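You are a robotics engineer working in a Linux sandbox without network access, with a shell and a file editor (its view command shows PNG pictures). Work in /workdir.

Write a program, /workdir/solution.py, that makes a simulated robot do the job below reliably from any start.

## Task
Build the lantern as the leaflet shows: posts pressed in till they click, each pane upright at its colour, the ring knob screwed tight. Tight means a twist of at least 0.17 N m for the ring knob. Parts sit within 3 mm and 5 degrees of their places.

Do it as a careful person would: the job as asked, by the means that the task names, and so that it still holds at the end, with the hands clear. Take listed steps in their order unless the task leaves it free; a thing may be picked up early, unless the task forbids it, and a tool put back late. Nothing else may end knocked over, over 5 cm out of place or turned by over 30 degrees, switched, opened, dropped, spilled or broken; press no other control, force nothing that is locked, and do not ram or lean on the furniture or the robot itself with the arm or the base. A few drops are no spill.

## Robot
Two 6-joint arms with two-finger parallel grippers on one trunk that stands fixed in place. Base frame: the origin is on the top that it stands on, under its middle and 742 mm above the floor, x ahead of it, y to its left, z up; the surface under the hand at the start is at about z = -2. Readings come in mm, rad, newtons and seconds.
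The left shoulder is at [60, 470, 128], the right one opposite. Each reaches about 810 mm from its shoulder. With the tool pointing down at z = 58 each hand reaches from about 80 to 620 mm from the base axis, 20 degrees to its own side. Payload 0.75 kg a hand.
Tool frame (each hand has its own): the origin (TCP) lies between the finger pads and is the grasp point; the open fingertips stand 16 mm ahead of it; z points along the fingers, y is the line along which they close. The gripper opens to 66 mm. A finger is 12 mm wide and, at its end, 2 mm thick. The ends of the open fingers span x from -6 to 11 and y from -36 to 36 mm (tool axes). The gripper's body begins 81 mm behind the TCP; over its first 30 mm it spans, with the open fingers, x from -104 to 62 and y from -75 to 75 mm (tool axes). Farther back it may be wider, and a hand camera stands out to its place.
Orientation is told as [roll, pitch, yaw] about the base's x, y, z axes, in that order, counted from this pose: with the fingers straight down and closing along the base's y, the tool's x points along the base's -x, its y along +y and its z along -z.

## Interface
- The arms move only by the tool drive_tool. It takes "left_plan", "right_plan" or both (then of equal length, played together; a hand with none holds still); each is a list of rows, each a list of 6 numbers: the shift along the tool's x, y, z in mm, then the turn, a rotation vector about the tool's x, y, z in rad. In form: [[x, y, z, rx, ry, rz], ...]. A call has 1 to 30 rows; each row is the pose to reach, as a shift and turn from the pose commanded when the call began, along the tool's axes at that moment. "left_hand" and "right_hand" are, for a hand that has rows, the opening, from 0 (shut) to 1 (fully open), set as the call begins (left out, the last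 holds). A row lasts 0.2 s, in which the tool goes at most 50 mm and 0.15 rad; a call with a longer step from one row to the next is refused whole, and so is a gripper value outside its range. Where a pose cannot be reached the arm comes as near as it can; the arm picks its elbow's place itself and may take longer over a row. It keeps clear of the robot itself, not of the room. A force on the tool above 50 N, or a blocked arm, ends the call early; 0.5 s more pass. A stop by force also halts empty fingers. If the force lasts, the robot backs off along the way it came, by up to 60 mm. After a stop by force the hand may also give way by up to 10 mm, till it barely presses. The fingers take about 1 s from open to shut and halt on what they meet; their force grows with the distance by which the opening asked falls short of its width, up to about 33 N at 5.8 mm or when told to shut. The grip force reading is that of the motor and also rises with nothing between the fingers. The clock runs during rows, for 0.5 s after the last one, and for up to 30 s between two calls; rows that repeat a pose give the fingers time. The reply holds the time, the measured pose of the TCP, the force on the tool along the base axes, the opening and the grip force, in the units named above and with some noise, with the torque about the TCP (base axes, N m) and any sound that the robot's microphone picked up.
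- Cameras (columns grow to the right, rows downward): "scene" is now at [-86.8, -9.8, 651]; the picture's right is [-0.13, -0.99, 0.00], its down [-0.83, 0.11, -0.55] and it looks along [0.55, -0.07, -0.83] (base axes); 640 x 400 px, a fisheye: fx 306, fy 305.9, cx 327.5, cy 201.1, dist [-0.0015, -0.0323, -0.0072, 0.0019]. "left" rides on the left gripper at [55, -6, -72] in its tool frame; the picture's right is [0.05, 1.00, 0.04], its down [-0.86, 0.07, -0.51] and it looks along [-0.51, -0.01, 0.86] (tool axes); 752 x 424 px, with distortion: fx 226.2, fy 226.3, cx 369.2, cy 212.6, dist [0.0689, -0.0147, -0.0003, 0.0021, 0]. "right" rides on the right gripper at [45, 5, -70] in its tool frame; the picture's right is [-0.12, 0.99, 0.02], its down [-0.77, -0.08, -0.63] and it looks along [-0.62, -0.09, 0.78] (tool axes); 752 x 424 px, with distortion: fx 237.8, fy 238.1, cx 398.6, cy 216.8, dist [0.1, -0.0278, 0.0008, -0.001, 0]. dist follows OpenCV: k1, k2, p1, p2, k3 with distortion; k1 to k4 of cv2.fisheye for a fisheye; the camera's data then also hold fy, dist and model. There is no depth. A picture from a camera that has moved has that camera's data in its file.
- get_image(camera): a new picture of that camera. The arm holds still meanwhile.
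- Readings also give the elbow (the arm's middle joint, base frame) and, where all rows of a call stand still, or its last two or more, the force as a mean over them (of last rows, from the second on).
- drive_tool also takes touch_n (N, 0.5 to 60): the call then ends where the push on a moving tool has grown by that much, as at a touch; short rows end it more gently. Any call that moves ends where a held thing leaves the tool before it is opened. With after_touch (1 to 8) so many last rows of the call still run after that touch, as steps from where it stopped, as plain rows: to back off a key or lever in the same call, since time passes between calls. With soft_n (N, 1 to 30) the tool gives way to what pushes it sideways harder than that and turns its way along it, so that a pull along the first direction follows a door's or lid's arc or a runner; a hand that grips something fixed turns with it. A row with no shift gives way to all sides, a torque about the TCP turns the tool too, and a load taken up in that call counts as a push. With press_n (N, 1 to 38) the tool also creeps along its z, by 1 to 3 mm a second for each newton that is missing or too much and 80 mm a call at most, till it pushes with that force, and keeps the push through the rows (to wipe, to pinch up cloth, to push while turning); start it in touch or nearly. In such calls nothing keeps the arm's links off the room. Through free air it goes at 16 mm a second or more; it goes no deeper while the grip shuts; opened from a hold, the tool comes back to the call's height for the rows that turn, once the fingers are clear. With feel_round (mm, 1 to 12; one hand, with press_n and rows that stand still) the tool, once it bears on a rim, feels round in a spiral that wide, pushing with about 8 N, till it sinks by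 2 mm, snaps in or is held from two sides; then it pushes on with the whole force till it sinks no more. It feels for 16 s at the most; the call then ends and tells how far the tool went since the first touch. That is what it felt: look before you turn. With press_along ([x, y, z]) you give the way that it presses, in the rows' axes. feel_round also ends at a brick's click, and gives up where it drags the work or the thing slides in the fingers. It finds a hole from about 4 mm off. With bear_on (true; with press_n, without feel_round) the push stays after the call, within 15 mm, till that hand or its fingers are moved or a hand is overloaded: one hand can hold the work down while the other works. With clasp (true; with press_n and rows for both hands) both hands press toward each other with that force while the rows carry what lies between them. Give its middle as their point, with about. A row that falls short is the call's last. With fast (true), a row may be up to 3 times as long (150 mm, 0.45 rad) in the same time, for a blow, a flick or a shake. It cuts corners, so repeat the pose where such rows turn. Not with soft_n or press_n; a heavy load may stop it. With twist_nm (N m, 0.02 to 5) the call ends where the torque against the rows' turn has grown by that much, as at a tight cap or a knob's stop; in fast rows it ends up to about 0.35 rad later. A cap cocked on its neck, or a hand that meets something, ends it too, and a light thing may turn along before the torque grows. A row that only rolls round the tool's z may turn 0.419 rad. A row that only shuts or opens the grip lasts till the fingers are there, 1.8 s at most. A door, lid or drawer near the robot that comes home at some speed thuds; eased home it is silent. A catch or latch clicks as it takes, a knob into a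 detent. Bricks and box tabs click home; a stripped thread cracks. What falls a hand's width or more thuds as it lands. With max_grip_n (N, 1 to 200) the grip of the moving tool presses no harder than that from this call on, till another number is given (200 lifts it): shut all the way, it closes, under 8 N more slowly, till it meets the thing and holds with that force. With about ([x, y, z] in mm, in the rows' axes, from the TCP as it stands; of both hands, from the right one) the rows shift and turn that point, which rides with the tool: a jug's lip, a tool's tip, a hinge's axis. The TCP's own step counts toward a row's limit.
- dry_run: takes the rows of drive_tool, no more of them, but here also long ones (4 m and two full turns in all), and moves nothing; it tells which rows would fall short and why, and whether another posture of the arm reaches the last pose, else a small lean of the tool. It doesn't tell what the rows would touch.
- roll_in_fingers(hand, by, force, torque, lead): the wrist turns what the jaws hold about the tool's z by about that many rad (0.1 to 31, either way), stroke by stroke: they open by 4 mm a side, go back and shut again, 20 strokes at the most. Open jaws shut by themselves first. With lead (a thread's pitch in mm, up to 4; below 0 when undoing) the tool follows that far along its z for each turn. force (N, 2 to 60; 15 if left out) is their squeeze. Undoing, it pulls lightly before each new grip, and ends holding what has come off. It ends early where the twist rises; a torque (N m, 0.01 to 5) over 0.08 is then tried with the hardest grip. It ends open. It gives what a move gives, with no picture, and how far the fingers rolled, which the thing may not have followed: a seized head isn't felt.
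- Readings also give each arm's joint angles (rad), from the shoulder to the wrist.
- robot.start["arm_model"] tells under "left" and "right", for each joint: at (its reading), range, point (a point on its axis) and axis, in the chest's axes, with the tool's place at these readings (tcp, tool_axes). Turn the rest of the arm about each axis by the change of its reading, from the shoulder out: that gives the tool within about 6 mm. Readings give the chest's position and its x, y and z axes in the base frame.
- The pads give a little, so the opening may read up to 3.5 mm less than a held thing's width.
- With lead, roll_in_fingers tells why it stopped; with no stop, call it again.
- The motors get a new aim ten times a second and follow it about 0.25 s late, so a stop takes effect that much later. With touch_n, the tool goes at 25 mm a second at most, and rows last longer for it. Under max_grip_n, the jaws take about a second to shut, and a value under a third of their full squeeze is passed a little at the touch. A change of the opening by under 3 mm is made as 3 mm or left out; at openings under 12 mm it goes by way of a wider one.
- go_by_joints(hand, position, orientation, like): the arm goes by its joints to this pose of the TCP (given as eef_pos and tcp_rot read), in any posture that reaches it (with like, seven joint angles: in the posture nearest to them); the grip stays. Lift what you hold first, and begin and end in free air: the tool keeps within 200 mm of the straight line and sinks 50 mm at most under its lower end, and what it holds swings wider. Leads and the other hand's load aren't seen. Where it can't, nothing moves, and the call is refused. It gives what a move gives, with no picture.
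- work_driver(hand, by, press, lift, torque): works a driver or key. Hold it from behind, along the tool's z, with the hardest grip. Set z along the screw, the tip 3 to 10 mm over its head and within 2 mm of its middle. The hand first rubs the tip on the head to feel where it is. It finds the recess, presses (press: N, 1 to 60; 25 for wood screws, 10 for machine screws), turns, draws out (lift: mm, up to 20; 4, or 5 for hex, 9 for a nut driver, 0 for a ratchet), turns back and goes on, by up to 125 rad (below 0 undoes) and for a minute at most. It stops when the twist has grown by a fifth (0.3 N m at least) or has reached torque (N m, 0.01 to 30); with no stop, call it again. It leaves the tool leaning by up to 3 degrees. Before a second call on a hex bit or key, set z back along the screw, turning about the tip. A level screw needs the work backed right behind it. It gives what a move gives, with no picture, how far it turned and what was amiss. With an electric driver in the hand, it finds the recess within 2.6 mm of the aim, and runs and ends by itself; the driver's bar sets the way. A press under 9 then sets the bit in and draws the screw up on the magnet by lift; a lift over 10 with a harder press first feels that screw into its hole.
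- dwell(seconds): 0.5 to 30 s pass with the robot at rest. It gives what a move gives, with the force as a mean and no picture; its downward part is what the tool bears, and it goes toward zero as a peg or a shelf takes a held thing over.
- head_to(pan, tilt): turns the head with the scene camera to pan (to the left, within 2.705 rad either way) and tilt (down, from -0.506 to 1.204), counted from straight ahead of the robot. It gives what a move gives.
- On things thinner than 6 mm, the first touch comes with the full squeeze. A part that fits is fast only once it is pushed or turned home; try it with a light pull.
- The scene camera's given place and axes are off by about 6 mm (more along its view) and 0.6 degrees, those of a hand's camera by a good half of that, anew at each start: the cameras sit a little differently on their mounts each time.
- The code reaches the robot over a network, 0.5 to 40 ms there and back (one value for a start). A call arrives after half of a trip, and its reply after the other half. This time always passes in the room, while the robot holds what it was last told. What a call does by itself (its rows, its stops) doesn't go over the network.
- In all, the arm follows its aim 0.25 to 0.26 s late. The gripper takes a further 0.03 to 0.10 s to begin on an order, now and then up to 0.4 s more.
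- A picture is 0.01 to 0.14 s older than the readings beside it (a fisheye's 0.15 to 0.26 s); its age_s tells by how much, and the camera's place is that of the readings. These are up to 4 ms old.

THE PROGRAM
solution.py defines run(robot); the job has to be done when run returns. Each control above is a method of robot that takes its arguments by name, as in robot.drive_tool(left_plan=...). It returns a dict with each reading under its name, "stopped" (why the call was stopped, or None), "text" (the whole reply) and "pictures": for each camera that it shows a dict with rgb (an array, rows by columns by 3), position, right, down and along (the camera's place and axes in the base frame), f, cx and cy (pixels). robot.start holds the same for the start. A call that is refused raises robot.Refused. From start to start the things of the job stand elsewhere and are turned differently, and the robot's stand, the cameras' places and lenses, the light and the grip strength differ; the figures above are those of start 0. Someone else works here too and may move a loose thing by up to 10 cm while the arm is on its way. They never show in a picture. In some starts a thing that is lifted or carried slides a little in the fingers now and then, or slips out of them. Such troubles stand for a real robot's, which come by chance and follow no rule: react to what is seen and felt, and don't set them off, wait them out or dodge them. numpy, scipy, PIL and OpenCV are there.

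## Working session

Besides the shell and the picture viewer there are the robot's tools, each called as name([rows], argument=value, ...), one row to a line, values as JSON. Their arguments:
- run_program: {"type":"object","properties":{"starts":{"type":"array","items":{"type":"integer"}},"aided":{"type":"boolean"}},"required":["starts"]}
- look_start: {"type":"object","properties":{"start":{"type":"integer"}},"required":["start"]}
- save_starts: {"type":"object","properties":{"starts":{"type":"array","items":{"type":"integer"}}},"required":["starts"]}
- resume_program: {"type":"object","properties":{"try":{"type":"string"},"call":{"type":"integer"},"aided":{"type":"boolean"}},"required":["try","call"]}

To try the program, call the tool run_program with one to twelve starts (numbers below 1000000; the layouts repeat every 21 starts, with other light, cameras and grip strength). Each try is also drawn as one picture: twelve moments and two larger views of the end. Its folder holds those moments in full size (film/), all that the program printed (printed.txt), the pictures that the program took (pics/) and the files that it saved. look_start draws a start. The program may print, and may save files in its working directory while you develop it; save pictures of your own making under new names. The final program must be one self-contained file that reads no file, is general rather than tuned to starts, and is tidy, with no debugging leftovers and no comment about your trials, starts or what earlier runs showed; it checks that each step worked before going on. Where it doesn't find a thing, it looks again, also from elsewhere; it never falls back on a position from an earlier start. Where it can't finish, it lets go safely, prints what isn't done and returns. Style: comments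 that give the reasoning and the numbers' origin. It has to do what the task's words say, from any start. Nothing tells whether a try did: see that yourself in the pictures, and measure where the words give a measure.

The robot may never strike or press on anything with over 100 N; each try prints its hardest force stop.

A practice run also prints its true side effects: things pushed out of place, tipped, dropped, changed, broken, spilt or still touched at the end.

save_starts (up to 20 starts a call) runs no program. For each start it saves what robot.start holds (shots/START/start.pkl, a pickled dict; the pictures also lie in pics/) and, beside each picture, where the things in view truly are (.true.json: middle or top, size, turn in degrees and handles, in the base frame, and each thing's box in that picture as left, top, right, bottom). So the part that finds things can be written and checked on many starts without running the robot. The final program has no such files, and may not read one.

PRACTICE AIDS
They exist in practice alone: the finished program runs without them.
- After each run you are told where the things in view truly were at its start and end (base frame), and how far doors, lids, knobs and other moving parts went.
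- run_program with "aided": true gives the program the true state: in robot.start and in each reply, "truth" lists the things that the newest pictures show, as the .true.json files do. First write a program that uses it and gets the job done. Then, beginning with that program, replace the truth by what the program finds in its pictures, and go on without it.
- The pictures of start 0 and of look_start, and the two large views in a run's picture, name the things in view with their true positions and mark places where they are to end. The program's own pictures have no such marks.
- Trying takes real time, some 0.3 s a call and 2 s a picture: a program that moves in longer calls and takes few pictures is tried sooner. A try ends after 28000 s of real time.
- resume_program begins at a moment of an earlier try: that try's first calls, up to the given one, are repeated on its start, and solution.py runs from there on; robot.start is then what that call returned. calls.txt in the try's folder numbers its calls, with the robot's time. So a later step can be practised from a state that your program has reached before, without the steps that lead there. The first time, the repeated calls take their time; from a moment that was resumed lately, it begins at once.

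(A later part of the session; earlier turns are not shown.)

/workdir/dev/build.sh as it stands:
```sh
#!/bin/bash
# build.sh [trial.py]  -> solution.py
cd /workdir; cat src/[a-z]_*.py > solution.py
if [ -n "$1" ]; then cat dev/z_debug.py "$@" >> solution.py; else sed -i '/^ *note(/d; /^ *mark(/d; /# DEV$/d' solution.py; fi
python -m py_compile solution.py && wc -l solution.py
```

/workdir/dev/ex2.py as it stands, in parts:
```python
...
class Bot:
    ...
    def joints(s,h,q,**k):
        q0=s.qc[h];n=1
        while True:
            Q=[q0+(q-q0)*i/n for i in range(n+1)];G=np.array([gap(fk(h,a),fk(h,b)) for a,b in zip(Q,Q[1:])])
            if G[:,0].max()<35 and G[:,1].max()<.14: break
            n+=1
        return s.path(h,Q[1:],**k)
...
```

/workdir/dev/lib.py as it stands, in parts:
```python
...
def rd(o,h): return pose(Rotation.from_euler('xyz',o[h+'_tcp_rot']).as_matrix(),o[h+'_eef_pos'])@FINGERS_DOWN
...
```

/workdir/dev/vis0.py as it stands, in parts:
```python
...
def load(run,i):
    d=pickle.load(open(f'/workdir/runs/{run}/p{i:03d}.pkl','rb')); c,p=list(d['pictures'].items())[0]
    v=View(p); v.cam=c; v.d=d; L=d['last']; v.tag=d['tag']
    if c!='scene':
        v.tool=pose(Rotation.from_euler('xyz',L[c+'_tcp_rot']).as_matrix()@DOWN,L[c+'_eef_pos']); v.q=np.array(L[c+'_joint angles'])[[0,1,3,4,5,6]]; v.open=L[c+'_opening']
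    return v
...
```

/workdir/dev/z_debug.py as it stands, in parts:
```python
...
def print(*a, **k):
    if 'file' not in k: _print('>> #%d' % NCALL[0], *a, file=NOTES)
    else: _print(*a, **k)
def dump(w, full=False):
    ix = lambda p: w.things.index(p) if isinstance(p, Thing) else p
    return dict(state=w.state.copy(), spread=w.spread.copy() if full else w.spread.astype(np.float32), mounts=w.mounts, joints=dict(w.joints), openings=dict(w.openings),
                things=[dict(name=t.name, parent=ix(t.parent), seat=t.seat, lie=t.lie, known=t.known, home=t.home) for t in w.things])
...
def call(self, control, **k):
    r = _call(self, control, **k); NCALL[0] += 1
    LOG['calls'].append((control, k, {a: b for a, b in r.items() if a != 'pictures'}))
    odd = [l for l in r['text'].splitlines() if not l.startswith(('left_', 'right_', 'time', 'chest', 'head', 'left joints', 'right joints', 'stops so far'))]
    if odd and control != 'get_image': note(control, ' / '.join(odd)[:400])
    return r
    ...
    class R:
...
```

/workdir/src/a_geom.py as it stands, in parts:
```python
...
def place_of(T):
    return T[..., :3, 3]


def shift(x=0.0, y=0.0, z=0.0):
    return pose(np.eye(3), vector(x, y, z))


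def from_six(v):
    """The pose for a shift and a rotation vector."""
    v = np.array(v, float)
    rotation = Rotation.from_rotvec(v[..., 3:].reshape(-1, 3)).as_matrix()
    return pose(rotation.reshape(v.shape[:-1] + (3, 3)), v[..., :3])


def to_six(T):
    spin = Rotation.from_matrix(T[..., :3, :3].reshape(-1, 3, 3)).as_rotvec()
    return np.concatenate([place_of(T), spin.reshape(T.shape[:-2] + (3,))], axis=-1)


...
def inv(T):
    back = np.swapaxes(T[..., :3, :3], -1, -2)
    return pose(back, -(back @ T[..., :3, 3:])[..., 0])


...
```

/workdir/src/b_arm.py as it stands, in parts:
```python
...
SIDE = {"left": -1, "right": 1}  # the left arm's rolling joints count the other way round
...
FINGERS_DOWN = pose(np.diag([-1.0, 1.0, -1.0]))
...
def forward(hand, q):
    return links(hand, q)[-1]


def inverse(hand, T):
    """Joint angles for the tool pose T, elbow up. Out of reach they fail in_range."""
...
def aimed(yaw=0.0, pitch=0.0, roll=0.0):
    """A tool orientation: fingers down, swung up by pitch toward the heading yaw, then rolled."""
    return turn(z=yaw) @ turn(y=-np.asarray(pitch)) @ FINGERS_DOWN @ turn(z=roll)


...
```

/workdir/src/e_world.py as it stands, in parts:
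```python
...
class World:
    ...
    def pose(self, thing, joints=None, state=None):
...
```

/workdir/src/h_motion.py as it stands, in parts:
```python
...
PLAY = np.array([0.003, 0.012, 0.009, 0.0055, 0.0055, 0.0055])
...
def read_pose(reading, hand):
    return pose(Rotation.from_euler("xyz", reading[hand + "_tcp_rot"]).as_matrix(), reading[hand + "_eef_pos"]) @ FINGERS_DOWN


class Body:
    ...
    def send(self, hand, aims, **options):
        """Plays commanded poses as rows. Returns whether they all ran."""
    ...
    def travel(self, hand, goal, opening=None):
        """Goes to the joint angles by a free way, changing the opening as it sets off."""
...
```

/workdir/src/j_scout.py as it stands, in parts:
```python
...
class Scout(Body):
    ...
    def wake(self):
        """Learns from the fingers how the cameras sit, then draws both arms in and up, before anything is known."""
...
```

```bash
cd /workdir && cat > dev/t20.py <<'E'
from lib import *
np.set_printoptions(precision=1)
r='/workdir/runs/010_start0'
L=pickle.load(open(r+'/log.pkl','rb'))
aim={};prev=None
for n,(c,k,rep) in enumerate(L['calls']):
    if c=='go_by_joints': aim[k['hand']]=pose(Rotation.from_euler('xyz',k['orientation']).as_matrix(),k['position'])@FINGERS_DOWN
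    if c=='drive_tool':
        h='left' if 'left_plan' in k else 'right'
        if h in aim:
            A=aim[h]@from_six(k[h+'_plan']);aim[h]=A[-1];Q=inverse(h,A)
            q=inverse(h,rd(rep,h));q0=inverse(h,rd(prev,h))
            if n>50 and len(Q)<9 and h=='left': print(n,len(Q),'peak-q0',(Q[-2]-q0)*1e3,'moved',(q-q0)*1e3,'peak-q',(Q[-2]-q)*1e3)
    if 'left_eef_pos' in rep: prev=rep
E
cd dev && python t20.py
```

```text
53 7 peak-q0 [  2.7 -43.5  -2.3  -2.9  -3.  -14.5] moved [  2.7 -19.4  -0.6  -5.2   3.1  -8.1] peak-q [ -0.  -24.1  -1.7   2.3  -6.   -6.4]
54 6 peak-q0 [ -0.  -27.3  -0.6   2.4  -9.6 -12.4] moved [ 1.5 -0.5  0.7 -1.2 -2.4 -4.7] peak-q [ -1.5 -26.9  -1.3   3.6  -7.2  -7.7]
55 6 peak-q0 [ -3.6 -29.8  -0.6   6.4  -9.3 -10.9] moved [  1.2  -9.8   1.9   1.7 -10.5  -5.6] peak-q [ -4.8 -20.   -2.5   4.7   1.2  -5.3]
56 6 peak-q0 [ -7.6   2.9 -17.    6.5   4.6  -1.8] moved [-6.8  7.7 -3.7  6.5 11.3 -6.4] peak-q [ -0.8  -4.9 -13.3   0.   -6.6   4.7]
57 6 peak-q0 [  3.  -24.8   0.8  -2.6  -5.9   8. ] moved [-2.7 -5.5  3.1  4.4 -3.  -2.6] peak-q [  5.6 -19.3  -2.3  -7.   -2.9  10.6]
58 7 peak-q0 [ 15.1  21.4 -26.4 -26.8   3.4  34. ] moved [  9.9  20.6  -8.8 -25.1  -0.5  26.1] peak-q [  5.2   0.8 -17.6  -1.7   3.8   7.9]
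59 6 peak-q0 [  6.1   3.7 -19.4   3.5   9.    2.1] moved [ 4.2  7.4 -6.3  0.8 11.1  3.1] peak-q [  1.9  -3.7 -13.1   2.7  -2.1  -1.1]
60 6 peak-q0 [ -4.3 -23.2   1.1   3.6  -4.8  -7.5] moved [-5.9 -3.7  3.1  5.2 -3.2 -4.8] peak-q [  1.6 -19.5  -2.   -1.7  -1.6  -2.7]
61 6 peak-q0 [ 6.2 -1.5 -8.1 -6.4 -0.8 10.2] moved [ 1.4  0.9 -1.2 -2.9  0.6  0.1] peak-q [ 4.8 -2.4 -6.9 -3.6 -1.3 10. ]
62 6 peak-q0 [  5.9 -10.9  -0.8  -2.6  -1.3  11.6] moved [ 3.   0.1  8.3 -1.2 -4.1  4.5] peak-q [  2.9 -11.   -9.1  -1.4   2.7   7.1]
63 7 peak-q0 [ -4.1 -37.6   6.8  28.6 -10.3 -45. ] moved [ -0.6 -14.    5.6  23.4  -4.6 -44.6] peak-q [ -3.5 -23.6   1.2   5.2  -5.7  -0.4]
64 6 peak-q0 [ -5.8 -26.    5.7   8.3  -8.   11.3] moved [-0.6 -6.  10.3  3.3 -8.  12.9] peak-q [ -5.2 -20.   -4.6   5.1   0.1  -1.7]
65 6 peak-q0 [ -7.2  -0.2 -17.2   6.2   3.1 -11.3] moved [-3.4  0.7 -0.4  4.5  3.2 -6.3] peak-q [ -3.8  -0.8 -16.8   1.7  -0.2  -5. ]
66 6 peak-q0 [ -0.1  -0.  -18.2  -5.5   0.4  -6.9] moved [-0.4  0.3 -0.4 -6.   0.3 -6.2] peak-q [  0.3  -0.3 -17.7   0.5   0.1  -0.7]
67 6 peak-q0 [  3.9   0.3 -18.9   6.2  -0.2   5.1] moved [1.3 0.1 2.7 4.1 0.  2.1] peak-q [  2.6   0.2 -21.6   2.1  -0.2   3. ]
68 7 peak-q0 [ -8.5 -39.7  17.4 -13.  -10.   47.6] moved [ -7.  -20.1  20.  -11.3  -7.5  44.8] peak-q [ -1.5 -19.6  -2.5  -1.7  -2.5   2.7]
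69 6 peak-q0 [ 5.3  1.1 -2.  -0.3 -2.   0.4] moved [ 3.   3.4  0.9  1.1 -1.4 -1.9] peak-q [ 2.3 -2.3 -2.9 -1.4 -0.6  2.4]
70 6 peak-q0 [ -3.  -22.4 -11.3  -3.2  -0.6   2.4] moved [ 0.8 -1.6  1.2 -6.9 -0.7  5.4] peak-q [ -3.8 -20.8 -12.5   3.7   0.1  -3. ]
71 6 peak-q0 [ -4.7 -21.3 -20.9   7.3   1.1  -5.3] moved [ 0.6 -1.9 -2.5  2.6  1.  -0.3] peak-q [ -5.3 -19.4 -18.4   4.8   0.1  -5. ]
72 6 peak-q0 [-6.5 -0.3 -1.6  6.3 -0.8 -6.8] moved [-1.3  6.4 -0.   3.5 -1.8 -2.7] peak-q [-5.2 -6.7 -1.6  2.8  1.  -4.1]
```

```bash
cd /workdir && cat > dev/t20.py <<'E'
from lib import *
np.set_printoptions(precision=1)
r='/workdir/runs/010_start0'
L=pickle.load(open(r+'/log.pkl','rb'))
aim={};prev=None;D=[];E=[]
J=lambda rep,h:np.delete(rep[h+'_joint angles'],2)
for n,(c,k,rep) in enumerate(L['calls']):
    if 'left_eef_pos' in rep:
        for h in SIDE: D.append(J(rep,h)-inverse(h,rd(rep,h)));E.append(to_six(inv(forward(h,J(rep,h)))@rd(rep,h)))
    if c=='go_by_joints': aim[k['hand']]=pose(Rotation.from_euler('xyz',k['orientation']).as_matrix(),k['position'])@FINGERS_DOWN
    if c=='drive_tool':
        h='left' if 'left_plan' in k else 'right'
        if h in aim:
            A=aim[h]@from_six(k[h+'_plan']);aim[h]=A[-1];Q=inverse(h,A)
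            q=J(rep,h);q0=J(prev,h)
            if n>50 and len(Q)<9 and h=='left': print(n,len(Q),'peak-q0',(Q[-2]-q0)*1e3,'moved',(q-q0)*1e3,'peak-q',(Q[-2]-q)*1e3,rep['right_tcp_rot'],rep['right_eef_pos'])
    if 'left_eef_pos' in rep: prev=rep
print(np.mean(D,0)*1e3,np.std(D,0)*1e3,np.std(E,0)*[1,1,1,1e3,1e3,1e3])
print(L['calls'][60][2]['left_joint angles'],L['calls'][60][2]['left_tcp_rot'])
g=[c for c in L['calls'] if c[0]=='get_image'][3];print(g)
E
cd dev && python t20.py
```

```text
53 7 peak-q0 [  2.9 -42.7  -2.2  -2.8  -4.6 -13.2] moved [  3. -19.   0.  -6.   0.  -8.] peak-q [ -0.1 -23.7  -2.2   3.2  -4.6  -5.2] [0.021, 0.009, 0.045] [290.1, -469.7, 339.3]
54 6 peak-q0 [ -0.2 -26.9  -1.1   3.4  -8.1 -11.2] moved [ 2.  0.  0.  0.  0. -4.] peak-q [ -2.2 -26.9  -1.1   3.4  -8.1  -7.2] [0.021, 0.009, 0.045] [290.1, -469.7, 339.3]
55 6 peak-q0 [ -4.3 -29.9  -0.4   6.2 -10.3 -10.4] moved [  0. -10.   1.   2. -10.  -8.] peak-q [ -4.3 -19.9  -1.4   4.2  -0.3  -2.4] [0.021, 0.009, 0.045] [290.1, -469.7, 339.3]
56 6 peak-q0 [ -7.1   3.  -16.    6.    3.2   1.1] moved [-7.  7. -3.  7. 10. -6.] peak-q [ -0.1  -4.  -13.   -1.   -6.8   7.1] [0.021, 0.009, 0.045] [290.1, -469.7, 339.3]
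57 6 peak-q0 [  3.6 -23.9   1.2  -3.6  -6.1  10.4] moved [-2. -4.  3.  2. -2. -1.] peak-q [  5.6 -19.9  -1.8  -5.6  -4.1  11.4] [0.021, 0.007, 0.045] [290.1, -469.7, 339.3]
58 7 peak-q0 [ 15.1  20.7 -25.9 -25.5   2.2  34.8] moved [ 11.  21.  -8. -25.   0.  27.] peak-q [  4.1  -0.3 -17.9  -0.5   2.2   7.8] [0.021, 0.007, 0.045] [290.1, -469.7, 339.3]
59 6 peak-q0 [  4.9   2.7 -19.8   4.8   7.4   2. ] moved [ 2.  7. -7.  2. 11.  2.] peak-q [  2.9  -4.3 -12.8   2.8  -3.6  -0. ] [0.021, 0.007, 0.045] [290.1, -469.7, 339.3]
60 6 peak-q0 [ -3.3 -23.9   1.4   3.6  -6.3  -6.5] moved [-4. -3.  1.  5. -2. -5.] peak-q [  0.7 -20.9   0.4  -1.4  -4.3  -1.5] [0.021, 0.007, 0.045] [290.1, -469.7, 339.3]
61 6 peak-q0 [ 5.3 -2.8 -5.7 -6.1 -3.5 11.4] moved [ 0.  0.  0. -3. -2.  2.] peak-q [ 5.3 -2.8 -5.7 -3.1 -1.5  9.4] [0.021, 0.007, 0.045] [290.1, -469.8, 339.3]
62 6 peak-q0 [  6.4 -11.4   0.5  -2.2  -1.5  10.9] moved [ 4.  0.  9. -2. -3.  3.] peak-q [  2.4 -11.4  -8.5  -0.2   1.5   7.9] [0.021, 0.007, 0.045] [290.1, -469.7, 339.3]
63 7 peak-q0 [ -4.6 -38.    7.4  29.9 -11.5 -44.1] moved [ -2. -14.   7.  25.  -7. -45.] peak-q [ -2.6 -24.    0.4   4.9  -4.5   0.9] [0.021, 0.007, 0.045] [290.1, -469.7, 339.3]
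64 6 peak-q0 [ -4.9 -26.4   4.9   7.9  -6.8  12.5] moved [ 0. -6.  9.  3. -5. 14.] peak-q [ -4.9 -20.4  -4.1   4.9  -1.8  -1.5] [0.021, 0.007, 0.045] [290.1, -469.7, 339.3]
65 6 peak-q0 [ -6.9  -0.5 -16.7   6.1   1.2 -11.1] moved [-2.  0.  0.  4.  1. -5.] peak-q [ -4.9  -0.5 -16.7   2.1   0.2  -6.1] [0.021, 0.007, 0.045] [290.1, -469.7, 339.3]
66 6 peak-q0 [ -1.2   0.3 -18.1  -5.2   0.8  -8. ] moved [ 0.  0.  0. -6.  0. -7.] peak-q [ -1.2   0.3 -18.1   0.8   0.8  -1. ] [0.021, 0.007, 0.045] [290.1, -469.7, 339.3]
67 6 peak-q0 [  2.4   1.  -19.2   6.5   0.5   4.8] moved [0. 2. 0. 6. 2. 1.] peak-q [  2.4  -1.  -19.2   0.5  -1.5   3.8] [0.021, 0.007, 0.045] [290.1, -469.7, 339.3]
68 7 peak-q0 [ -8.6 -41.   19.7 -14.6 -11.3  48.3] moved [ -7. -22.  23. -13.  -8.  46.] peak-q [ -1.6 -19.   -3.3  -1.6  -3.3   2.3] [0.021, 0.007, 0.045] [290.1, -469.7, 339.3]
69 6 peak-q0 [ 5.1  1.7 -2.7 -0.2 -2.8  0. ] moved [ 4.  3.  1.  0. -2. -4.] peak-q [ 1.1 -1.3 -3.7 -0.2 -0.8  4. ] [0.021, 0.007, 0.045] [290.1, -469.7, 339.3]
70 6 peak-q0 [ -4.2 -21.4 -12.1  -2.   -0.8   4. ] moved [ 0.  0.  0. -5.  0.  5.] peak-q [ -4.2 -21.4 -12.1   3.   -0.8  -1. ] [0.021, 0.007, 0.045] [290.1, -469.7, 339.3]
71 6 peak-q0 [ -5.1 -21.9 -20.5   6.6   0.2  -3.3] moved [ 0. -2. -3.  4.  2.  0.] peak-q [ -5.1 -19.9 -17.5   2.6  -1.8  -3.3] [0.021, 0.007, 0.045] [290.1, -469.7, 339.3]
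72 6 peak-q0 [-6.3 -0.7 -0.7  4.2 -2.7 -5.1] moved [ 0.  7.  0.  1. -2. -1.] peak-q [-6.3 -7.7 -0.7  3.2 -0.7 -4.1] [0.021, 0.007, 0.045] [290.1, -469.7, 339.3]
[ 0.   0.3 -0.2 -0.1  0.8 -0.7] [0.8 0.9 0.9 1.  1.  1. ] [0.2 0.2 0.2 0.7 1.3 1. ]
[1.143, -0.162, 0.0, 1.6, -0.086, 1.328, 0.11] [0.047, -0.384, -1.045]
('get_image', {'camera': 'left'}, {'stopped': None, 'text': 'taken', 'taken': ''})
```

```bash
cd /workdir && cat > dev/trial1.py <<'E'
def trial(robot):
    j=Scout(robot); j.wake(); w=j.world; R=[]
    J=lambda h:np.delete(j.reading[h+'_joint angles'],2)
    h='left'
    T=shift(300,-SIDE[h]*250,290)@aimed(SIDE[h]*.8,.3); j.travel(h,inverse(h,T))
    a0=inverse(h,j.aim[h])
    def go(tag,rows):
        j.send(h,forward(h,a0+np.array(rows)*1e-3)); R.append((tag,np.array(rows)[-1],J(h),w.joints[h],read_pose(j.reading,h)))
    E=np.eye(6)
    for k in (0,5,4):
        for v in list(range(0,16))+list(range(15,-8,-1)): go('s%d'%k,[E[k]*v])
        for v in (30,0,30,0,-30,0,-30,0): go('r%d'%k,[E[k]*v])
    for k in (1,):
        for v in list(range(0,30,2))+list(range(30,-20,-2)): go('s%d'%k,[E[k]*v])
        for v in (40,0,40,0,-40,0,-40,0): go('r%d'%k,[E[k]*v])
    for i in range(6):
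        go('x',[np.ones(6)*30]); go('all',[np.zeros(6)])
    for i in range(6):
        go('x',[np.ones(6)*30]); go('slow',np.linspace(np.ones(6)*30,np.zeros(6),10))
    for i in range(4): go('rest',[np.zeros(6)])
    pickle.dump((a0,R),open('R.pkl','wb'))
E
dev/build.sh dev/trial1.py
```

```text
1518 solution.py
```

run_program(starts=[0])

```text
start 0: the program ran to its end; ended at 192 s after 226 calls; force stops 0; side effects: none; picture: runs/011_start0/film.png
truly, at the start (base frame, mm): lantern base middle [220.0, -166.0, 14.0], turned 169.0 degrees; lantern candle middle [339.0, 56.0, 30.0], turned 126.0 degrees; green pane middle [426.0, -14.0, 74.0], turned 9.0 degrees; yellow pane middle [432.0, -55.0, 74.0], turned 9.0 degrees; blue pane middle [439.0, -96.0, 74.0], turned 9.0 degrees; red pane middle [446.0, -137.0, 74.0], turned 9.0 degrees; top frame middle [251.0, 409.0, 4.0], turned 43.0 degrees; copper roof middle [370.0, -455.0, 35.0], turned -18.0 degrees; corner post middle [418.0, 309.0, 88.0], turned 83.0 degrees; corner post middle [413.0, 266.0, 88.0], turned -107.0 degrees; corner post middle [407.0, 223.0, 88.0], turned 83.0 degrees; corner post middle [402.0, 180.0, 88.0], turned 172.0 degrees; ring knob middle [233.0, 157.0, 7.0], turned -30.0 degrees; post holder middle [410.0, 245.0, 9.0], turned -97.0 degrees; pane holder middle [436.0, -77.0, 12.0], turned -81.0 degrees; lantern leaflet middle [622.0, -1.0, 137.0], turned -86.0 degrees
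truly, at the end (base frame, mm): lantern base middle [220.0, -166.0, 14.0], turned 169.0 degrees; lantern candle middle [339.0, 56.0, 30.0], turned 126.0 degrees; green pane middle [426.0, -14.0, 74.0], turned 9.0 degrees; yellow pane middle [432.0, -55.0, 74.0], turned 9.0 degrees; blue pane middle [439.0, -96.0, 74.0], turned 9.0 degrees; red pane middle [446.0, -137.0, 74.0], turned 9.0 degrees; top frame middle [251.0, 409.0, 4.0], turned 43.0 degrees; copper roof middle [370.0, -455.0, 35.0], turned -18.0 degrees; corner post middle [418.0, 309.0, 88.0], turned 83.0 degrees; corner post middle [413.0, 266.0, 88.0], turned -107.0 degrees; corner post middle [407.0, 223.0, 88.0], turned 83.0 degrees; corner post middle [402.0, 180.0, 88.0], turned 172.0 degrees; ring knob middle [233.0, 157.0, 7.0], turned -30.0 degrees; post holder middle [410.0, 245.0, 9.0], turned -97.0 degrees; pane holder middle [436.0, -77.0, 12.0], turned -81.0 degrees; lantern leaflet middle [622.0, -1.0, 137.0], turned -86.0 degrees
```

```bash
cd /workdir && cat > dev/t21.py <<'E'
from lib import *
np.set_printoptions(precision=1,linewidth=260)
a0,R=pickle.load(open('/workdir/runs/011_start0/R.pkl','rb'))
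for k in (0,5,4,1):
  for t in 'sr':
    S=[r for r in R if r[0]==t+str(k)]
    print(t,k);print(' aim',' '.join('%3d'%r[1][k] for r in S));print(' J  ',' '.join('%3d'%round((r[2][k]-a0[k])*1e3) for r in S));print(' ik ',' '.join('%3d'%round((r[3][k]-a0[k])*1e3) for r in S))
for t in ('all','slow','rest'):
    print(t)
    for r in R:
        if r[0]==t: print((r[2]-a0)*1e3,(r[3]-a0)*1e3,place_of(r[4]))
E
cd dev && python t21.py; sed -n 30,31p ../runs/011_start0/calls.txt
```

```text
s 0
 aim   0   1   2   3   4   5   6   7   8   9  10  11  12  13  14  15  15  14  13  12  11  10   9   8   7   6   5   4   3   2   1   0  -1  -2  -3  -4  -5  -6  -7
 J     4   4   2   2   2   2   2   2   8   9   9   9   9   9  11  11  11  11  11  11   9   9   9   9   9   9   2   2   2  -1  -1  -1  -1  -1  -1  -1  -5  -5  -5
 ik    3   3   0   1   2   2   2   2   7   9   9   9   9   9  11  11  11  11  11  11   8   8   8   8   8   8   2   2   2  -2  -2  -2  -2  -2  -3  -2  -3  -3  -4
r 0
 aim  30   0  30   0 -30   0 -30   0
 J    27  -1  27   6 -24   1 -24   4
 ik   28  -2  27   7 -25   0 -22   3
s 5
 aim   0   1   2   3   4   5   6   7   8   9  10  11  12  13  14  15  15  14  13  12  11  10   9   8   7   6   5   4   3   2   1   0  -1  -2  -3  -4  -5  -6  -7
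 J     6   6   6   6   2   2   2   2   2   2  13  13  13  13  13  13  13  13  13  13  13  13  13  16  16  16   9   9   9   9   9   7   7   7  -5  -5  -5  -5  -5
 ik    7   7   7   7   4   4   4   4   4   4  15  15  15  15  15  15  16  16  16  16  16  16  16  19  19  19   9   9   9   9   9  10  10  10  -4  -4  -4  -4  -4
r 5
 aim  30   0  30   0 -30   0 -30   0
 J    28  -1  25   0 -33  -5 -26 -10
 ik   31   0  25   1 -33  -3 -25 -10
s 4
 aim   0   1   2   3   4   5   6   7   8   9  10  11  12  13  14  15  15  14  13  12  11  10   9   8   7   6   5   4   3   2   1   0  -1  -2  -3  -4  -5  -6  -7
 J     2   2   2   6   6   6   6   6   6   6   6   6   6  16  16  16  16  16  16  16  16  16  16  16  16  14  14  14  14   2   2   2   2   2   2   2  -1  -1  -1
 ik    0   0   0   3   3   3   3   3   3   3   3   3   3  17  17  17  17  17  17  17  17  17  17  17  17  13  13  13  13   3   0   0   0   0   0   0  -1  -1  -1
r 4
 aim  30   0  30   0 -30   0 -30   0
 J    25   6  21   6 -22  -7 -22  -7
 ik   24   5  20   4 -22  -8 -24  -7
s 1
 aim   0   2   4   6   8  10  12  14  16  18  20  22  24  26  28  30  28  26  24  22  20  18  16  14  12  10   8   6   4   2   0  -2  -4  -6  -8 -10 -12 -14 -16 -18
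 J     8   8   8   8  10  10  10  12  12  17  19  19  20  22  29  29  29  29  29  29  29  29  29  29  29  29  29  29  27  17  14  14  14  12  12   8   8   8   3   1
 ik    9   9   8   8   9  10  10  12  12  16  19  19  20  22  28  28  28  28  29  29  29  29  29  29  28  29  29  29  26  17  13  13  13  12  11   9   9   9   3   1
r 1
 aim  40   0  40   0 -40   0 -40   0
 J    43  20  40  24 -20   3 -27  -4
 ik   43  20  39  25 -20   4 -25  -5
all
[10.6 17.  14.2 -2.  10.6  9.3] [12.  16.8 15.2 -3.4  8.  12.3] [297.5 247.3 283.7]
[-3.4 24.  14.2  5.   8.6 -2.7] [-2.7 23.2 14.7  5.8  6.8 -1.3] [300.5 248.6 281.9]
[ 1.6 15.  17.2  0.   6.6  0.3] [ 0.6 15.8 17.6  1.3  5.9 -1.2] [299.3 249.4 283.3]
[ 7.6 19.  17.2  1.   8.6  6.3] [ 7.3 18.7 18.2  1.1  7.5  9. ] [297.9 247.8 282.1]
[ 7.6 27.   3.2  0.  10.6  6.3] [ 6.5 26.5  3.5  0.7  9.3  4.6] [300.4 246.  284.6]
[ 0.6 15.  14.2  0.  12.6 -0.7] [ 0.4 14.4 14.6  0.4 10.4 -1.1] [299.  250.  284.6]
slow
[-1.4 19.  14.2  7.   6.6 -4.7] [-1.4 18.5 13.9  6.9  7.4 -3.8] [299.5 248.6 283.7]
[ 0.6 22.  16.2  3.   5.6 -0.7] [-1.2 21.5 14.6  2.2  4.3 -1.2] [300.8 248.6 282.6]
[ 3.6 22.  14.2  3.   3.6  0.3] [ 3.9 21.3 15.1  3.3  1.2  2.5] [299.9 246.9 282.7]
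[-3.4 22.  10.2  5.   5.6 -2.7] [-2.9 22.9  8.8  4.9  5.9 -3.1] [301.4 248.1 284.1]
[-1.4 20.  14.2  7.   1.6 -4.7] [-1.3 18.4 15.8  5.3 -0.5 -3.6] [300.6 248.  283.5]
[ 0.6 19.  19.2  0.   3.6 -2.7] [ 1.5 18.4 18.8 -1.   3.  -0.1] [300.  249.  282.2]
rest
[ 0.6 19.  19.2 -2.   1.6 -2.7] [ 1.5 19.1 17.4 -2.6  2.7 -0.8] [300.5 249.  282.5]
[ 0.6 19.  19.2 -2.   1.6 -2.7] [ 1.5 19.1 17.4 -2.6  2.7 -0.8] [300.5 249.  282.5]
[ 0.6 19.  19.2 -2.   1.6 -2.7] [ 1.5 19.1 17.4 -2.6  2.7 -0.8] [300.5 249.  282.5]
[ 0.6 19.  19.2 -2.   1.6 -2.7] [ 1.5 19.1 17.4 -2.6  2.7 -0.8] [300.5 249.  282.5]
30 34.6 s drive_tool
31 35.3 s drive_tool
```

```bash
cd /workdir && cat > dev/t21.py <<'E'
from lib import *
np.set_printoptions(precision=1,linewidth=260)
a0,R=pickle.load(open('/workdir/runs/011_start0/R.pkl','rb'))
for k in (0,5,4):
    S=[r for r in R if r[0][1:]==str(k)]
    print(k);print(' aim',' '.join('%3d'%r[1][k] for r in S))
    for m in range(6): print(' J%d '%m,' '.join('%3d'%round((r[2][m]-a0[m])*1e3) for r in S))
E
cd dev && python t21.py
```

```text
0
 aim   0   1   2   3   4   5   6   7   8   9  10  11  12  13  14  15  15  14  13  12  11  10   9   8   7   6   5   4   3   2   1   0  -1  -2  -3  -4  -5  -6  -7  30   0  30   0 -30   0 -30   0
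 J0    4   4   2   2   2   2   2   2   8   9   9   9   9   9  11  11  11  11  11  11   9   9   9   9   9   9   2   2   2  -1  -1  -1  -1  -1  -1  -1  -5  -5  -5  27  -1  27   6 -24   1 -24   4
 J1    0   0   0   1   1   1   1   1   1   1   1   1   1   1   1   7   7   7   7   8   8   8   8   8   8   8   8   8   8   8   8   8   8   8   8   8   8   8   8   8   8   8   8   8   8   8   8
 J2   14  14  14  14  14  14  14  14  14  14  14  14  14  14  14   7   7   7   7   5   5   5   5   5   5   5   5   5   5   5   5   5   5   5   9   9   9   9   9   9   9   9   9   9   9   9   9
 J3    1   1   1   1   0   0   0   0  -2  -2  -2  -2  -2  -2  -2  -2  -2  -2   0   0   1   1   1   1   1   1   3   3   3   5   1   1   1   1   1   1   1   1   1   0   1   1  -4  -4  -2  -4  -6
 J4    4   4   4   2   2   2   2   2   2   2   2   2   2   2   2   9   9   9   9   9   7   6   6   6   6   6   4   2   2   2   2   2   2   2  -1  -1  -1  -1  -1  -1  -1   2   2   4   0   0   0
 J5    0   0   0   0   2  -1  -1  -1  -1   0   0   0   0   0   2  -1  -1  -1  -1  -7  -7  -5  -5  -5  -5  -5  -7  -7  -7 -10  -3  -3  -3  -3  -3  -3  -5  -5  -5  -1  -3  -1  -1   2   2   2   6
5
 aim   0   1   2   3   4   5   6   7   8   9  10  11  12  13  14  15  15  14  13  12  11  10   9   8   7   6   5   4   3   2   1   0  -1  -2  -3  -4  -5  -6  -7  30   0  30   0 -30   0 -30   0
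 J0    4   4   4   4   1   1   1   1   1   1   2   2   2   2   2   2   2   2   2   2   2   2   2   6   6   6   6   6   6   6   6   6   6   6   4   4   4   4   4   2   2   2   2  -1  -1   1   1
 J1    8   8   8   8   8   8   8   8   8   8   8   8   8   8   8   8   8   8   8   8   8   8   8   8   8   8   8   8   8   8   8   8   8   8   8   8   8   8   8   8   8   8   8   8   8   8   8
 J2    9   9   9   9   9   9   9   9   9   9   9   9   9   9   9   9   9   9   9   9   9   9   9   9   9   9   9   9   9   9   9   9   9   9   9   9   9   9   9   9   9   9   9   9   9   9   9
 J3   -7  -7  -7  -7   1   1   1   1   1   1  -4  -4  -4  -4  -4  -4  -4  -4  -4  -4  -4  -4  -4  -6  -6  -6  -6  -6  -6  -6  -6  -6  -6  -6  -6  -6  -6  -6  -6  -4   0   1   0   3   0  -2   0
 J4    0   0   0   0   0   0   0   0   0   0   0   0   0   0   0   0   0   0   0   0   0   0   0   0   0   0   0   0   0   0   0   0   0   0   0   0   0   0   0   0   0   0   2   2   0   2   2
 J5    6   6   6   6   2   2   2   2   2   2  13  13  13  13  13  13  13  13  13  13  13  13  13  16  16  16   9   9   9   9   9   7   7   7  -5  -5  -5  -5  -5  28  -1  25   0 -33  -5 -26 -10
4
 aim   0   1   2   3   4   5   6   7   8   9  10  11  12  13  14  15  15  14  13  12  11  10   9   8   7   6   5   4   3   2   1   0  -1  -2  -3  -4  -5  -6  -7  30   0  30   0 -30   0 -30   0
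 J0    1   1   1   1   1   1   1   1   1   1   1   1   1   4   4   4   4   4   4   4   2   2   2   2   2   2   2   2   2   2   2   2   2   2   2   2   1   1   1   1   1   1   1   1   1   1   1
 J1    8   8   8   8   8   8   8   8   8   8   8   8   8   8   8   8   8   8   8   8   8   8   8   8   8   8   8   8   8   8   8   8   8   8   8   8   8   8   8   8   8   8   8   8   8   8   8
 J2    9   9   9   9   9   9   9   9   9   9   9   9   9   9   9   9   9   9   9   9   9   9   9   9   9   9   9   9   9   9   9   9   9   9   9   9   9   9   9   9   9   9   9   9   9   9   9
 J3    0   0   0   0   0   0   0   0   0   0   0   0   0  -6  -6  -6  -6  -6  -6  -6  -4  -2  -2  -2  -2  -2  -2  -2  -2  -4  -4  -4  -4  -4  -4  -4   0   0   0   0   0   0   3   0  -2   0   0
 J4    2   2   2   6   6   6   6   6   6   6   6   6   6  16  16  16  16  16  16  16  16  16  16  16  16  14  14  14  14   2   2   2   2   2   2   2  -1  -1  -1  25   6  21   6 -22  -7 -22  -7
 J5  -10 -10 -10  -3  -1  -1  -1  -1  -1  -1  -1  -1  -1   2   2   2   2   2   2   2  -1  -1  -1  -1  -1  -1  -1  -1  -1   0   0   0   0   0   0   0  -1  -1  -1  -3  -3  -3  -1  -1  -1  -1  -1
```

```bash
cd /workdir && cat > dev/t21.py <<'E'
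from lib import *
np.set_printoptions(precision=2,linewidth=260)
a0,R=pickle.load(open('/workdir/runs/011_start0/R.pkl','rb'))
C=pickle.load(open('/workdir/runs/011_start0/log.pkl','rb'))['calls'][-len(R):]
for r,c in list(zip(R,C))[47:86]:
    print(r[0],r[1][5],c[2]['time'],((r[2]-a0)*1e3).round(),c[2]['left_eef_pos'],c[2]['left_tcp_rot'],c[2]['left_contact_force'],c[2]['left_wrist_torque'])
print(C[50][1])
E
cd dev && python t21.py
```

```text
s5 0.0 54.8 [ 4.  8.  9. -7. -0.  6.] [300.4, 248.9, 288.9] [0.003, -0.3, -0.799] [-0.2, 1.1, -0.6] [0.04, 0.17, -0.03]
s5 1.0 55.5 [ 4.  8.  9. -7. -0.  6.] [300.4, 248.9, 288.9] [0.003, -0.3, -0.799] [-0.5, 1.0, -1.1] [0.0, 0.11, -0.02]
s5 2.0 56.3 [ 4.  8.  9. -7. -0.  6.] [300.4, 248.9, 288.9] [0.003, -0.3, -0.799] [-0.7, 0.4, -0.4] [0.05, 0.16, -0.05]
s5 3.0 57.0 [ 4.  8.  9. -7. -0.  6.] [300.4, 248.9, 288.9] [0.003, -0.3, -0.799] [1.1, -1.2, 0.8] [0.04, 0.12, -0.01]
s5 4.0 57.8 [ 1.  8.  9.  1. -0.  2.] [300.3, 248.7, 288.9] [-0.003, -0.302, -0.798] [0.0, -0.4, -0.4] [-0.02, -0.14, 0.06]
s5 5.0 58.5 [ 1.  8.  9.  1. -0.  2.] [300.3, 248.7, 288.9] [-0.003, -0.302, -0.798] [1.0, -0.5, -1.2] [-0.02, -0.14, 0.0]
s5 6.0 59.2 [ 1.  8.  9.  1. -0.  2.] [300.3, 248.7, 288.9] [-0.003, -0.302, -0.798] [0.2, 0.5, -2.8] [-0.03, -0.09, 0.0]
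s5 7.0 60.0 [ 1.  8.  9.  1. -0.  2.] [300.3, 248.7, 288.9] [-0.003, -0.302, -0.798] [-1.7, 0.8, -1.3] [-0.05, -0.08, 0.02]
s5 8.0 60.7 [ 1.  8.  9.  1. -0.  2.] [300.3, 248.7, 288.9] [-0.003, -0.302, -0.798] [-1.3, 0.5, -1.5] [-0.05, -0.09, 0.0]
s5 9.0 61.5 [ 1.  8.  9.  1. -0.  2.] [300.3, 248.7, 288.9] [-0.003, -0.302, -0.798] [-0.9, 1.4, -2.5] [-0.03, -0.13, -0.03]
s5 10.0 62.2 [ 2.  8.  9. -4. -0. 13.] [300.7, 249.2, 288.9] [-0.001, -0.3, -0.789] [1.8, -1.5, 0.6] [0.02, 0.12, -0.02]
s5 11.0 63.0 [ 2.  8.  9. -4. -0. 13.] [300.6, 249.1, 288.9] [-0.001, -0.3, -0.789] [0.6, 0.1, 0.0] [0.01, 0.14, -0.02]
s5 12.0 63.7 [ 2.  8.  9. -4. -0. 13.] [300.6, 249.1, 288.9] [-0.001, -0.3, -0.789] [1.5, -1.2, 1.1] [0.04, 0.09, 0.01]
s5 13.0 64.5 [ 2.  8.  9. -4. -0. 13.] [300.6, 249.1, 288.9] [-0.001, -0.3, -0.789] [1.1, -1.7, 1.8] [0.01, 0.1, 0.01]
s5 14.0 65.2 [ 2.  8.  9. -4. -0. 13.] [300.6, 249.1, 288.9] [-0.001, -0.3, -0.789] [1.7, -2.6, 1.1] [0.02, 0.12, 0.02]
s5 15.0 66.0 [ 2.  8.  9. -4. -0. 13.] [300.6, 249.0, 288.9] [-0.001, -0.3, -0.789] [0.5, -0.7, 0.3] [0.02, 0.14, -0.07]
s5 15.0 66.7 [ 2.  8.  9. -4. -0. 13.] [300.5, 249.0, 288.9] [-0.001, -0.3, -0.789] [0.6, 0.6, 1.3] [0.0, 0.16, -0.01]
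s5 14.0 67.5 [ 2.  8.  9. -4. -0. 13.] [300.5, 249.0, 288.9] [-0.001, -0.3, -0.789] [1.0, -0.3, 1.3] [0.02, 0.11, 0.01]
s5 13.0 68.2 [ 2.  8.  9. -4. -0. 13.] [300.5, 249.0, 288.9] [-0.001, -0.3, -0.789] [1.3, -1.5, 1.4] [0.04, 0.09, 0.01]
s5 12.0 69.0 [ 2.  8.  9. -4. -0. 13.] [300.5, 249.0, 288.9] [-0.001, -0.3, -0.789] [2.6, -1.5, 1.0] [0.06, 0.15, -0.02]
s5 11.0 69.7 [ 2.  8.  9. -4. -0. 13.] [300.5, 249.0, 288.9] [-0.001, -0.3, -0.789] [1.8, -0.6, 1.0] [0.01, 0.11, 0.0]
s5 10.0 70.5 [ 2.  8.  9. -4. -0. 13.] [300.5, 249.0, 288.9] [-0.001, -0.3, -0.789] [2.0, -1.3, 0.6] [0.04, 0.12, -0.01]
s5 9.0 71.2 [ 2.  8.  9. -4. -0. 13.] [300.5, 249.0, 288.9] [-0.001, -0.3, -0.789] [1.5, -1.9, 1.7] [0.04, 0.12, 0.01]
s5 8.0 72.0 [ 6.  8.  9. -6. -0. 16.] [299.8, 248.4, 289.1] [-0.001, -0.3, -0.789] [1.7, -1.2, 1.5] [0.01, 0.11, 0.0]
s5 7.0 72.7 [ 6.  8.  9. -6. -0. 16.] [299.8, 248.4, 289.1] [-0.001, -0.3, -0.789] [1.3, -1.1, 0.7] [0.04, 0.11, 0.01]
s5 6.0 73.4 [ 6.  8.  9. -6. -0. 16.] [299.8, 248.4, 289.1] [-0.001, -0.3, -0.789] [1.7, -1.0, 0.6] [0.05, 0.1, -0.01]
s5 5.0 74.2 [ 6.  8.  9. -6. -0.  9.] [299.8, 248.4, 289.1] [0.0, -0.3, -0.798] [1.5, -1.3, 1.3] [0.0, 0.08, 0.03]
s5 4.0 74.9 [ 6.  8.  9. -6. -0.  9.] [299.8, 248.4, 289.1] [0.0, -0.3, -0.798] [1.4, -0.5, 0.4] [0.01, 0.07, 0.04]
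s5 3.0 75.7 [ 6.  8.  9. -6. -0.  9.] [299.8, 248.4, 289.1] [0.0, -0.3, -0.798] [0.5, -1.2, 1.0] [0.01, 0.1, 0.03]
s5 2.0 76.4 [ 6.  8.  9. -6. -0.  9.] [299.8, 248.4, 289.1] [0.0, -0.3, -0.798] [1.8, -1.1, 0.9] [0.01, 0.05, 0.03]
s5 1.0 77.2 [ 6.  8.  9. -6. -0.  9.] [299.8, 248.4, 289.1] [0.0, -0.3, -0.798] [1.1, -1.6, 0.7] [0.01, 0.05, 0.02]
s5 0.0 77.9 [ 6.  8.  9. -6. -0.  7.] [299.8, 248.4, 289.1] [0.002, -0.3, -0.799] [-2.6, 0.8, -3.7] [-0.12, -0.14, 0.0]
s5 -1.0 78.7 [ 6.  8.  9. -6. -0.  7.] [299.8, 248.4, 289.1] [0.002, -0.3, -0.799] [-0.6, -0.3, -0.9] [0.05, 0.06, 0.03]
s5 -2.0 79.4 [ 6.  8.  9. -6. -0.  7.] [299.8, 248.4, 289.1] [0.002, -0.3, -0.799] [-1.2, 0.4, -1.3] [0.04, 0.05, 0.04]
s5 -3.0 80.2 [ 4.  8.  9. -6. -0. -5.] [300.3, 248.9, 289.1] [0.005, -0.301, -0.81] [0.4, -0.4, -0.1] [0.06, 0.06, -0.01]
s5 -4.0 80.9 [ 4.  8.  9. -6. -0. -5.] [300.3, 248.9, 289.1] [0.005, -0.301, -0.81] [0.1, -1.7, 0.1] [0.07, 0.0, 0.03]
s5 -5.0 81.7 [ 4.  8.  9. -6. -0. -5.] [300.3, 248.9, 289.1] [0.005, -0.301, -0.81] [-0.7, 0.5, -1.0] [0.07, 0.04, -0.01]
s5 -6.0 82.4 [ 4.  8.  9. -6. -0. -5.] [300.3, 248.9, 289.1] [0.005, -0.301, -0.81] [-0.8, -0.6, -0.8] [0.08, 0.06, 0.05]
s5 -7.0 83.2 [ 4.  8.  9. -6. -0. -5.] [300.6, 248.8, 288.9] [0.005, -0.301, -0.81] [2.7, -2.5, 3.1] [0.21, 0.22, -0.05]
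{'left_plan': [[0.0, 0.0, 0.0, -0.0, 0.0, -0.001]]}
```

```bash
cd /workdir && cat > dev/trial1.py <<'E'
def trial(robot):
    j=Scout(robot); j.wake(); w=j.world; R=[]
    J=lambda h:np.delete(j.reading[h+'_joint angles'],2)
    h='left'
    T=shift(300,-SIDE[h]*250,290)@aimed(SIDE[h]*.8,.3); j.travel(h,inverse(h,T))
    a0=inverse(h,j.aim[h])
    def rec(tag,a): R.append((tag,a,J(h),w.joints[h],read_pose(j.reading,h),j.reading['time']))
    def go(tag,rows,**k):
        j.send(h,forward(h,a0+np.array(rows)*1e-3),**k); rec(tag,np.array(rows)[-1])
    def gj(tag,a):
        q=a0+a*1e-3;T=forward(h,q)
        j.call("go_by_joints", hand=h, position=place_of(T).tolist(), orientation=Rotation.from_matrix((T @ FINGERS_DOWN)[:3, :3]).as_euler("xyz").tolist(),like=np.insert(q, 2, 0).tolist()); j.aim[h]=T; rec(tag,a)
    A=np.ones(6)*30;Z=A*0
    for i in range(8): go('x',[A]); go('repeat',[Z]*8)
    for i in range(8): go('x',[A]); go('one',[Z]); go('then rest',[Z]*3)
    for i in range(8): go('x',[A]); go('veryslow',np.linspace(A,Z,30))
    for i in range(8): go('x',[A]); go('touch',np.linspace(A,Z,4),touch_n=30)
    for i in range(8): go('x',[A]); gj('joints',Z)
    for i in range(8): go('x',[A]); go('dither',[PLAY*1e3*s*a for a in (2,1.7,1.4,1.2,1,.8,.6) for s in (-1,-1,1,1)]+[Z,Z])
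    for i in range(8): go('x',[A]); go('x',[A*.2]); go('two',[Z])
    for i in range(8): go('x',[A]); go('cart',[inverse(h,shift(z=5)@forward(h,a0))*1e3-a0*1e3]); go('cart2',[Z])
    E=np.eye(6)
    for v in list(range(0,16))+list(range(15,-8,-1)): gj('s0',(E[0]+E[3]+E[4]+E[5])*v)
    pickle.dump((a0,R),open('R.pkl','wb'))
E
dev/build.sh dev/trial1.py
cat > dev/t21.py <<'E'
from lib import *
np.set_printoptions(precision=1,linewidth=260)
a0,R=pickle.load(open(sorted(glob.glob('/workdir/runs/*/R.pkl'))[-1],'rb'))
for t in dict.fromkeys(r[0] for r in R):
    S=[r for r in R if r[0]==t]
    if t=='x': continue
    if t=='s0':
        print(' aim',' '.join('%3d'%r[1][0] for r in S))
        for m in range(6): print(' J%d '%m,' '.join('%3d'%round((r[2][m]-a0[m])*1e3) for r in S))
        print(np.diff([r[5] for r in S])[:5])
        continue
    Q=np.array([r[2]-a0 for r in S])*1e3;P=np.array([place_of(r[4]) for r in S])
    print('%10s'%t,Q.mean(0),Q.std(0),P.std(0))
E
```

```text
1521 solution.py
```

run_program(starts=[0])

```text
start 0: the program ran to its end; ended at 156 s after 99 calls; force stops 0; side effects: none; picture: runs/012_start0/film.png
truly, at the start (base frame, mm): lantern base middle [220.0, -166.0, 14.0], turned 169.0 degrees; lantern candle middle [339.0, 56.0, 30.0], turned 126.0 degrees; green pane middle [426.0, -14.0, 74.0], turned 9.0 degrees; yellow pane middle [432.0, -55.0, 74.0], turned 9.0 degrees; blue pane middle [439.0, -96.0, 74.0], turned 9.0 degrees; red pane middle [446.0, -137.0, 74.0], turned 9.0 degrees; top frame middle [251.0, 409.0, 4.0], turned 43.0 degrees; copper roof middle [370.0, -455.0, 35.0], turned -18.0 degrees; corner post middle [418.0, 309.0, 88.0], turned 83.0 degrees; corner post middle [413.0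, 266.0, 88.0], turned -107.0 degrees; corner post middle [407.0, 223.0, 88.0], turned 83.0 degrees; corner post middle [402.0, 180.0, 88.0], turned 172.0 degrees; ring knob middle [233.0, 157.0, 7.0], turned -30.0 degrees; post holder middle [410.0, 245.0, 9.0], turned -97.0 degrees; pane holder middle [436.0, -77.0, 12.0], turned -81.0 degrees; lantern leaflet middle [622.0, -1.0, 137.0], turned -86.0 degrees
truly, at the end (base frame, mm): lantern base middle [220.0, -166.0, 14.0], turned 169.0 degrees; lantern candle middle [339.0, 56.0, 30.0], turned 126.0 degrees; green pane middle [426.0, -14.0, 74.0], turned 9.0 degrees; yellow pane middle [432.0, -55.0, 74.0], turned 9.0 degrees; blue pane middle [439.0, -96.0, 74.0], turned 9.0 degrees; red pane middle [446.0, -137.0, 74.0], turned 9.0 degrees; top frame middle [251.0, 409.0, 4.0], turned 43.0 degrees; copper roof middle [370.0, -455.0, 35.0], turned -18.0 degrees; corner post middle [418.0, 309.0, 88.0], turned 83.0 degrees; corner post middle [413.0, 266.0, 88.0], turned -107.0 degrees; corner post middle [407.0, 223.0, 88.0], turned 83.0 degrees; corner post middle [402.0, 180.0, 88.0], turned 172.0 degrees; ring knob middle [233.0, 157.0, 7.0], turned -30.0 degrees; post holder middle [410.0, 245.0, 9.0], turned -97.0 degrees; pane holder middle [436.0, -77.0, 12.0], turned -81.0 degrees
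*options)
  File "solution.py", line 1463, in call
    r = _call(self, control, **k); NCALL[0] += 1
  File "solution.py", line 1111, in call
    raise Trouble(f"{control} was refused: {refusal}") from None
<run_path>.Trouble: drive_tool was refused: row 1 steps farther than a row can; nothing moved
```

```bash
cd /workdir/dev && python t21.py; sort ../runs/012_start0/notes.txt | cut -c1-200 | head -5
```

```text
 aim   0   1   2   3   4   5   6   7   8   9  10  11  12  13  14  15  15  14  13  12  11  10   9   8   7   6   5   4   3   2   1   0  -1  -2  -3  -4  -5  -6  -7
 J0    4   4   2   2   2   2   2   2   8   9   9   9   9   9  11  11  11  11  11  11   9   9   9   9   9   9   2   2   2  -1  -1  -1  -1  -1  -1  -1  -5  -5  -5
 J1    0   0   0   1   1   1   1   1   1   1   1   1   1   1   1   7   7   7   7   8   8   8   8   8   8   8   8   8   8   8   8   8   8   8   8   8   8   8   8
 J2   14  14  14  14  14  14  14  14  14  14  14  14  14  14  14   7   7   7   7   5   5   5   5   5   5   5   5   5   5   5   5   5   5   5   9   9   9   9   9
 J3    1   1   1   1   0   0   0   0  -2  -2  -2  -2  -2  -2  -2  -2  -2  -2   0   0   1   1   1   1   1   1   3   3   3   5   1   1   1   1   1   1   1   1   1
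 J4    4   4   4   2   2   2   2   2   2   2   2   2   2   2   2   9   9   9   9   9   7   6   6   6   6   6   4   2   2   2   2   2   2   2  -1  -1  -1  -1  -1
 J5    0   0   0   0   2  -1  -1  -1  -1   0   0   0   0   0   2  -1  -1  -1  -1  -7  -7  -5  -5  -5  -5  -5  -7  -7  -7 -10  -3  -3  -3  -3  -3  -3  -5  -5  -5

                                    ~~^^^^^^^^^^^^^^^^^^^^^^^^^^^^^^^^^^^^^^^^^^^^^^^^^^^^^^^^^^^^^^^^^^^^^^^^^^^^^^^^^^^^^
         ~~~~~^^^^^^^
    for i in range(8): go('x',[A]); go('dither',[PLAY*1e3*s*a for a in (2,1.7,1.4,1.2,1,.8,.6) for s in (-1,-1,1,1)]+[Z,Z])
    j.send(h,forward(h,a0+np.array(rows)*1e-3),**k); rec(tag,np.array(rows)[-1])Traceback (most recent call last):
  File "/workdir/dev/t21.py", line 10, in <module>
    print(np.diff([r[5] for r in S])[:5])
                   ~^^^
IndexError: tuple index out of range
```

```bash
cd /workdir && sed -i 's/for s in (-1,-1,1,1)/for s in (1,1,-1,-1)/' dev/trial1.py && dev/build.sh dev/trial1.py
```

```text
1521 solution.py
```

run_program(starts=[0])

```text
start 0: the program ran to its end; ended at 280 s after 200 calls; force stops 0; side effects: none; picture: runs/013_start0/film.png
truly, at the start (base frame, mm): lantern base middle [220.0, -166.0, 14.0], turned 169.0 degrees; lantern candle middle [339.0, 56.0, 30.0], turned 126.0 degrees; green pane middle [426.0, -14.0, 74.0], turned 9.0 degrees; yellow pane middle [432.0, -55.0, 74.0], turned 9.0 degrees; blue pane middle [439.0, -96.0, 74.0], turned 9.0 degrees; red pane middle [446.0, -137.0, 74.0], turned 9.0 degrees; top frame middle [251.0, 409.0, 4.0], turned 43.0 degrees; copper roof middle [370.0, -455.0, 35.0], turned -18.0 degrees; corner post middle [418.0, 309.0, 88.0], turned 83.0 degrees; corner post middle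 [413.0, 266.0, 88.0], turned -107.0 degrees; corner post middle [407.0, 223.0, 88.0], turned 83.0 degrees; corner post middle [402.0, 180.0, 88.0], turned 172.0 degrees; ring knob middle [233.0, 157.0, 7.0], turned -30.0 degrees; post holder middle [410.0, 245.0, 9.0], turned -97.0 degrees; pane holder middle [436.0, -77.0, 12.0], turned -81.0 degrees; lantern leaflet middle [622.0, -1.0, 137.0], turned -86.0 degrees
truly, at the end (base frame, mm): lantern base middle [220.0, -166.0, 14.0], turned 169.0 degrees; lantern candle middle [339.0, 56.0, 30.0], turned 126.0 degrees; green pane middle [426.0, -14.0, 74.0], turned 9.0 degrees; yellow pane middle [432.0, -55.0, 74.0], turned 9.0 degrees; blue pane middle [439.0, -96.0, 74.0], turned 9.0 degrees; red pane middle [446.0, -137.0, 74.0], turned 9.0 degrees; top frame middle [251.0, 409.0, 4.0], turned 43.0 degrees; copper roof middle [370.0, -455.0, 35.0], turned -18.0 degrees; corner post middle [418.0, 309.0, 88.0], turned 83.0 degrees; corner post middle [413.0, 266.0, 88.0], turned -107.0 degrees; corner post middle [407.0, 223.0, 88.0], turned 83.0 degrees; corner post middle [402.0, 180.0, 88.0], turned 172.0 degrees; ring knob middle [233.0, 157.0, 7.0], turned -30.0 degrees; post holder middle [410.0, 245.0, 9.0], turned -97.0 degrees
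```

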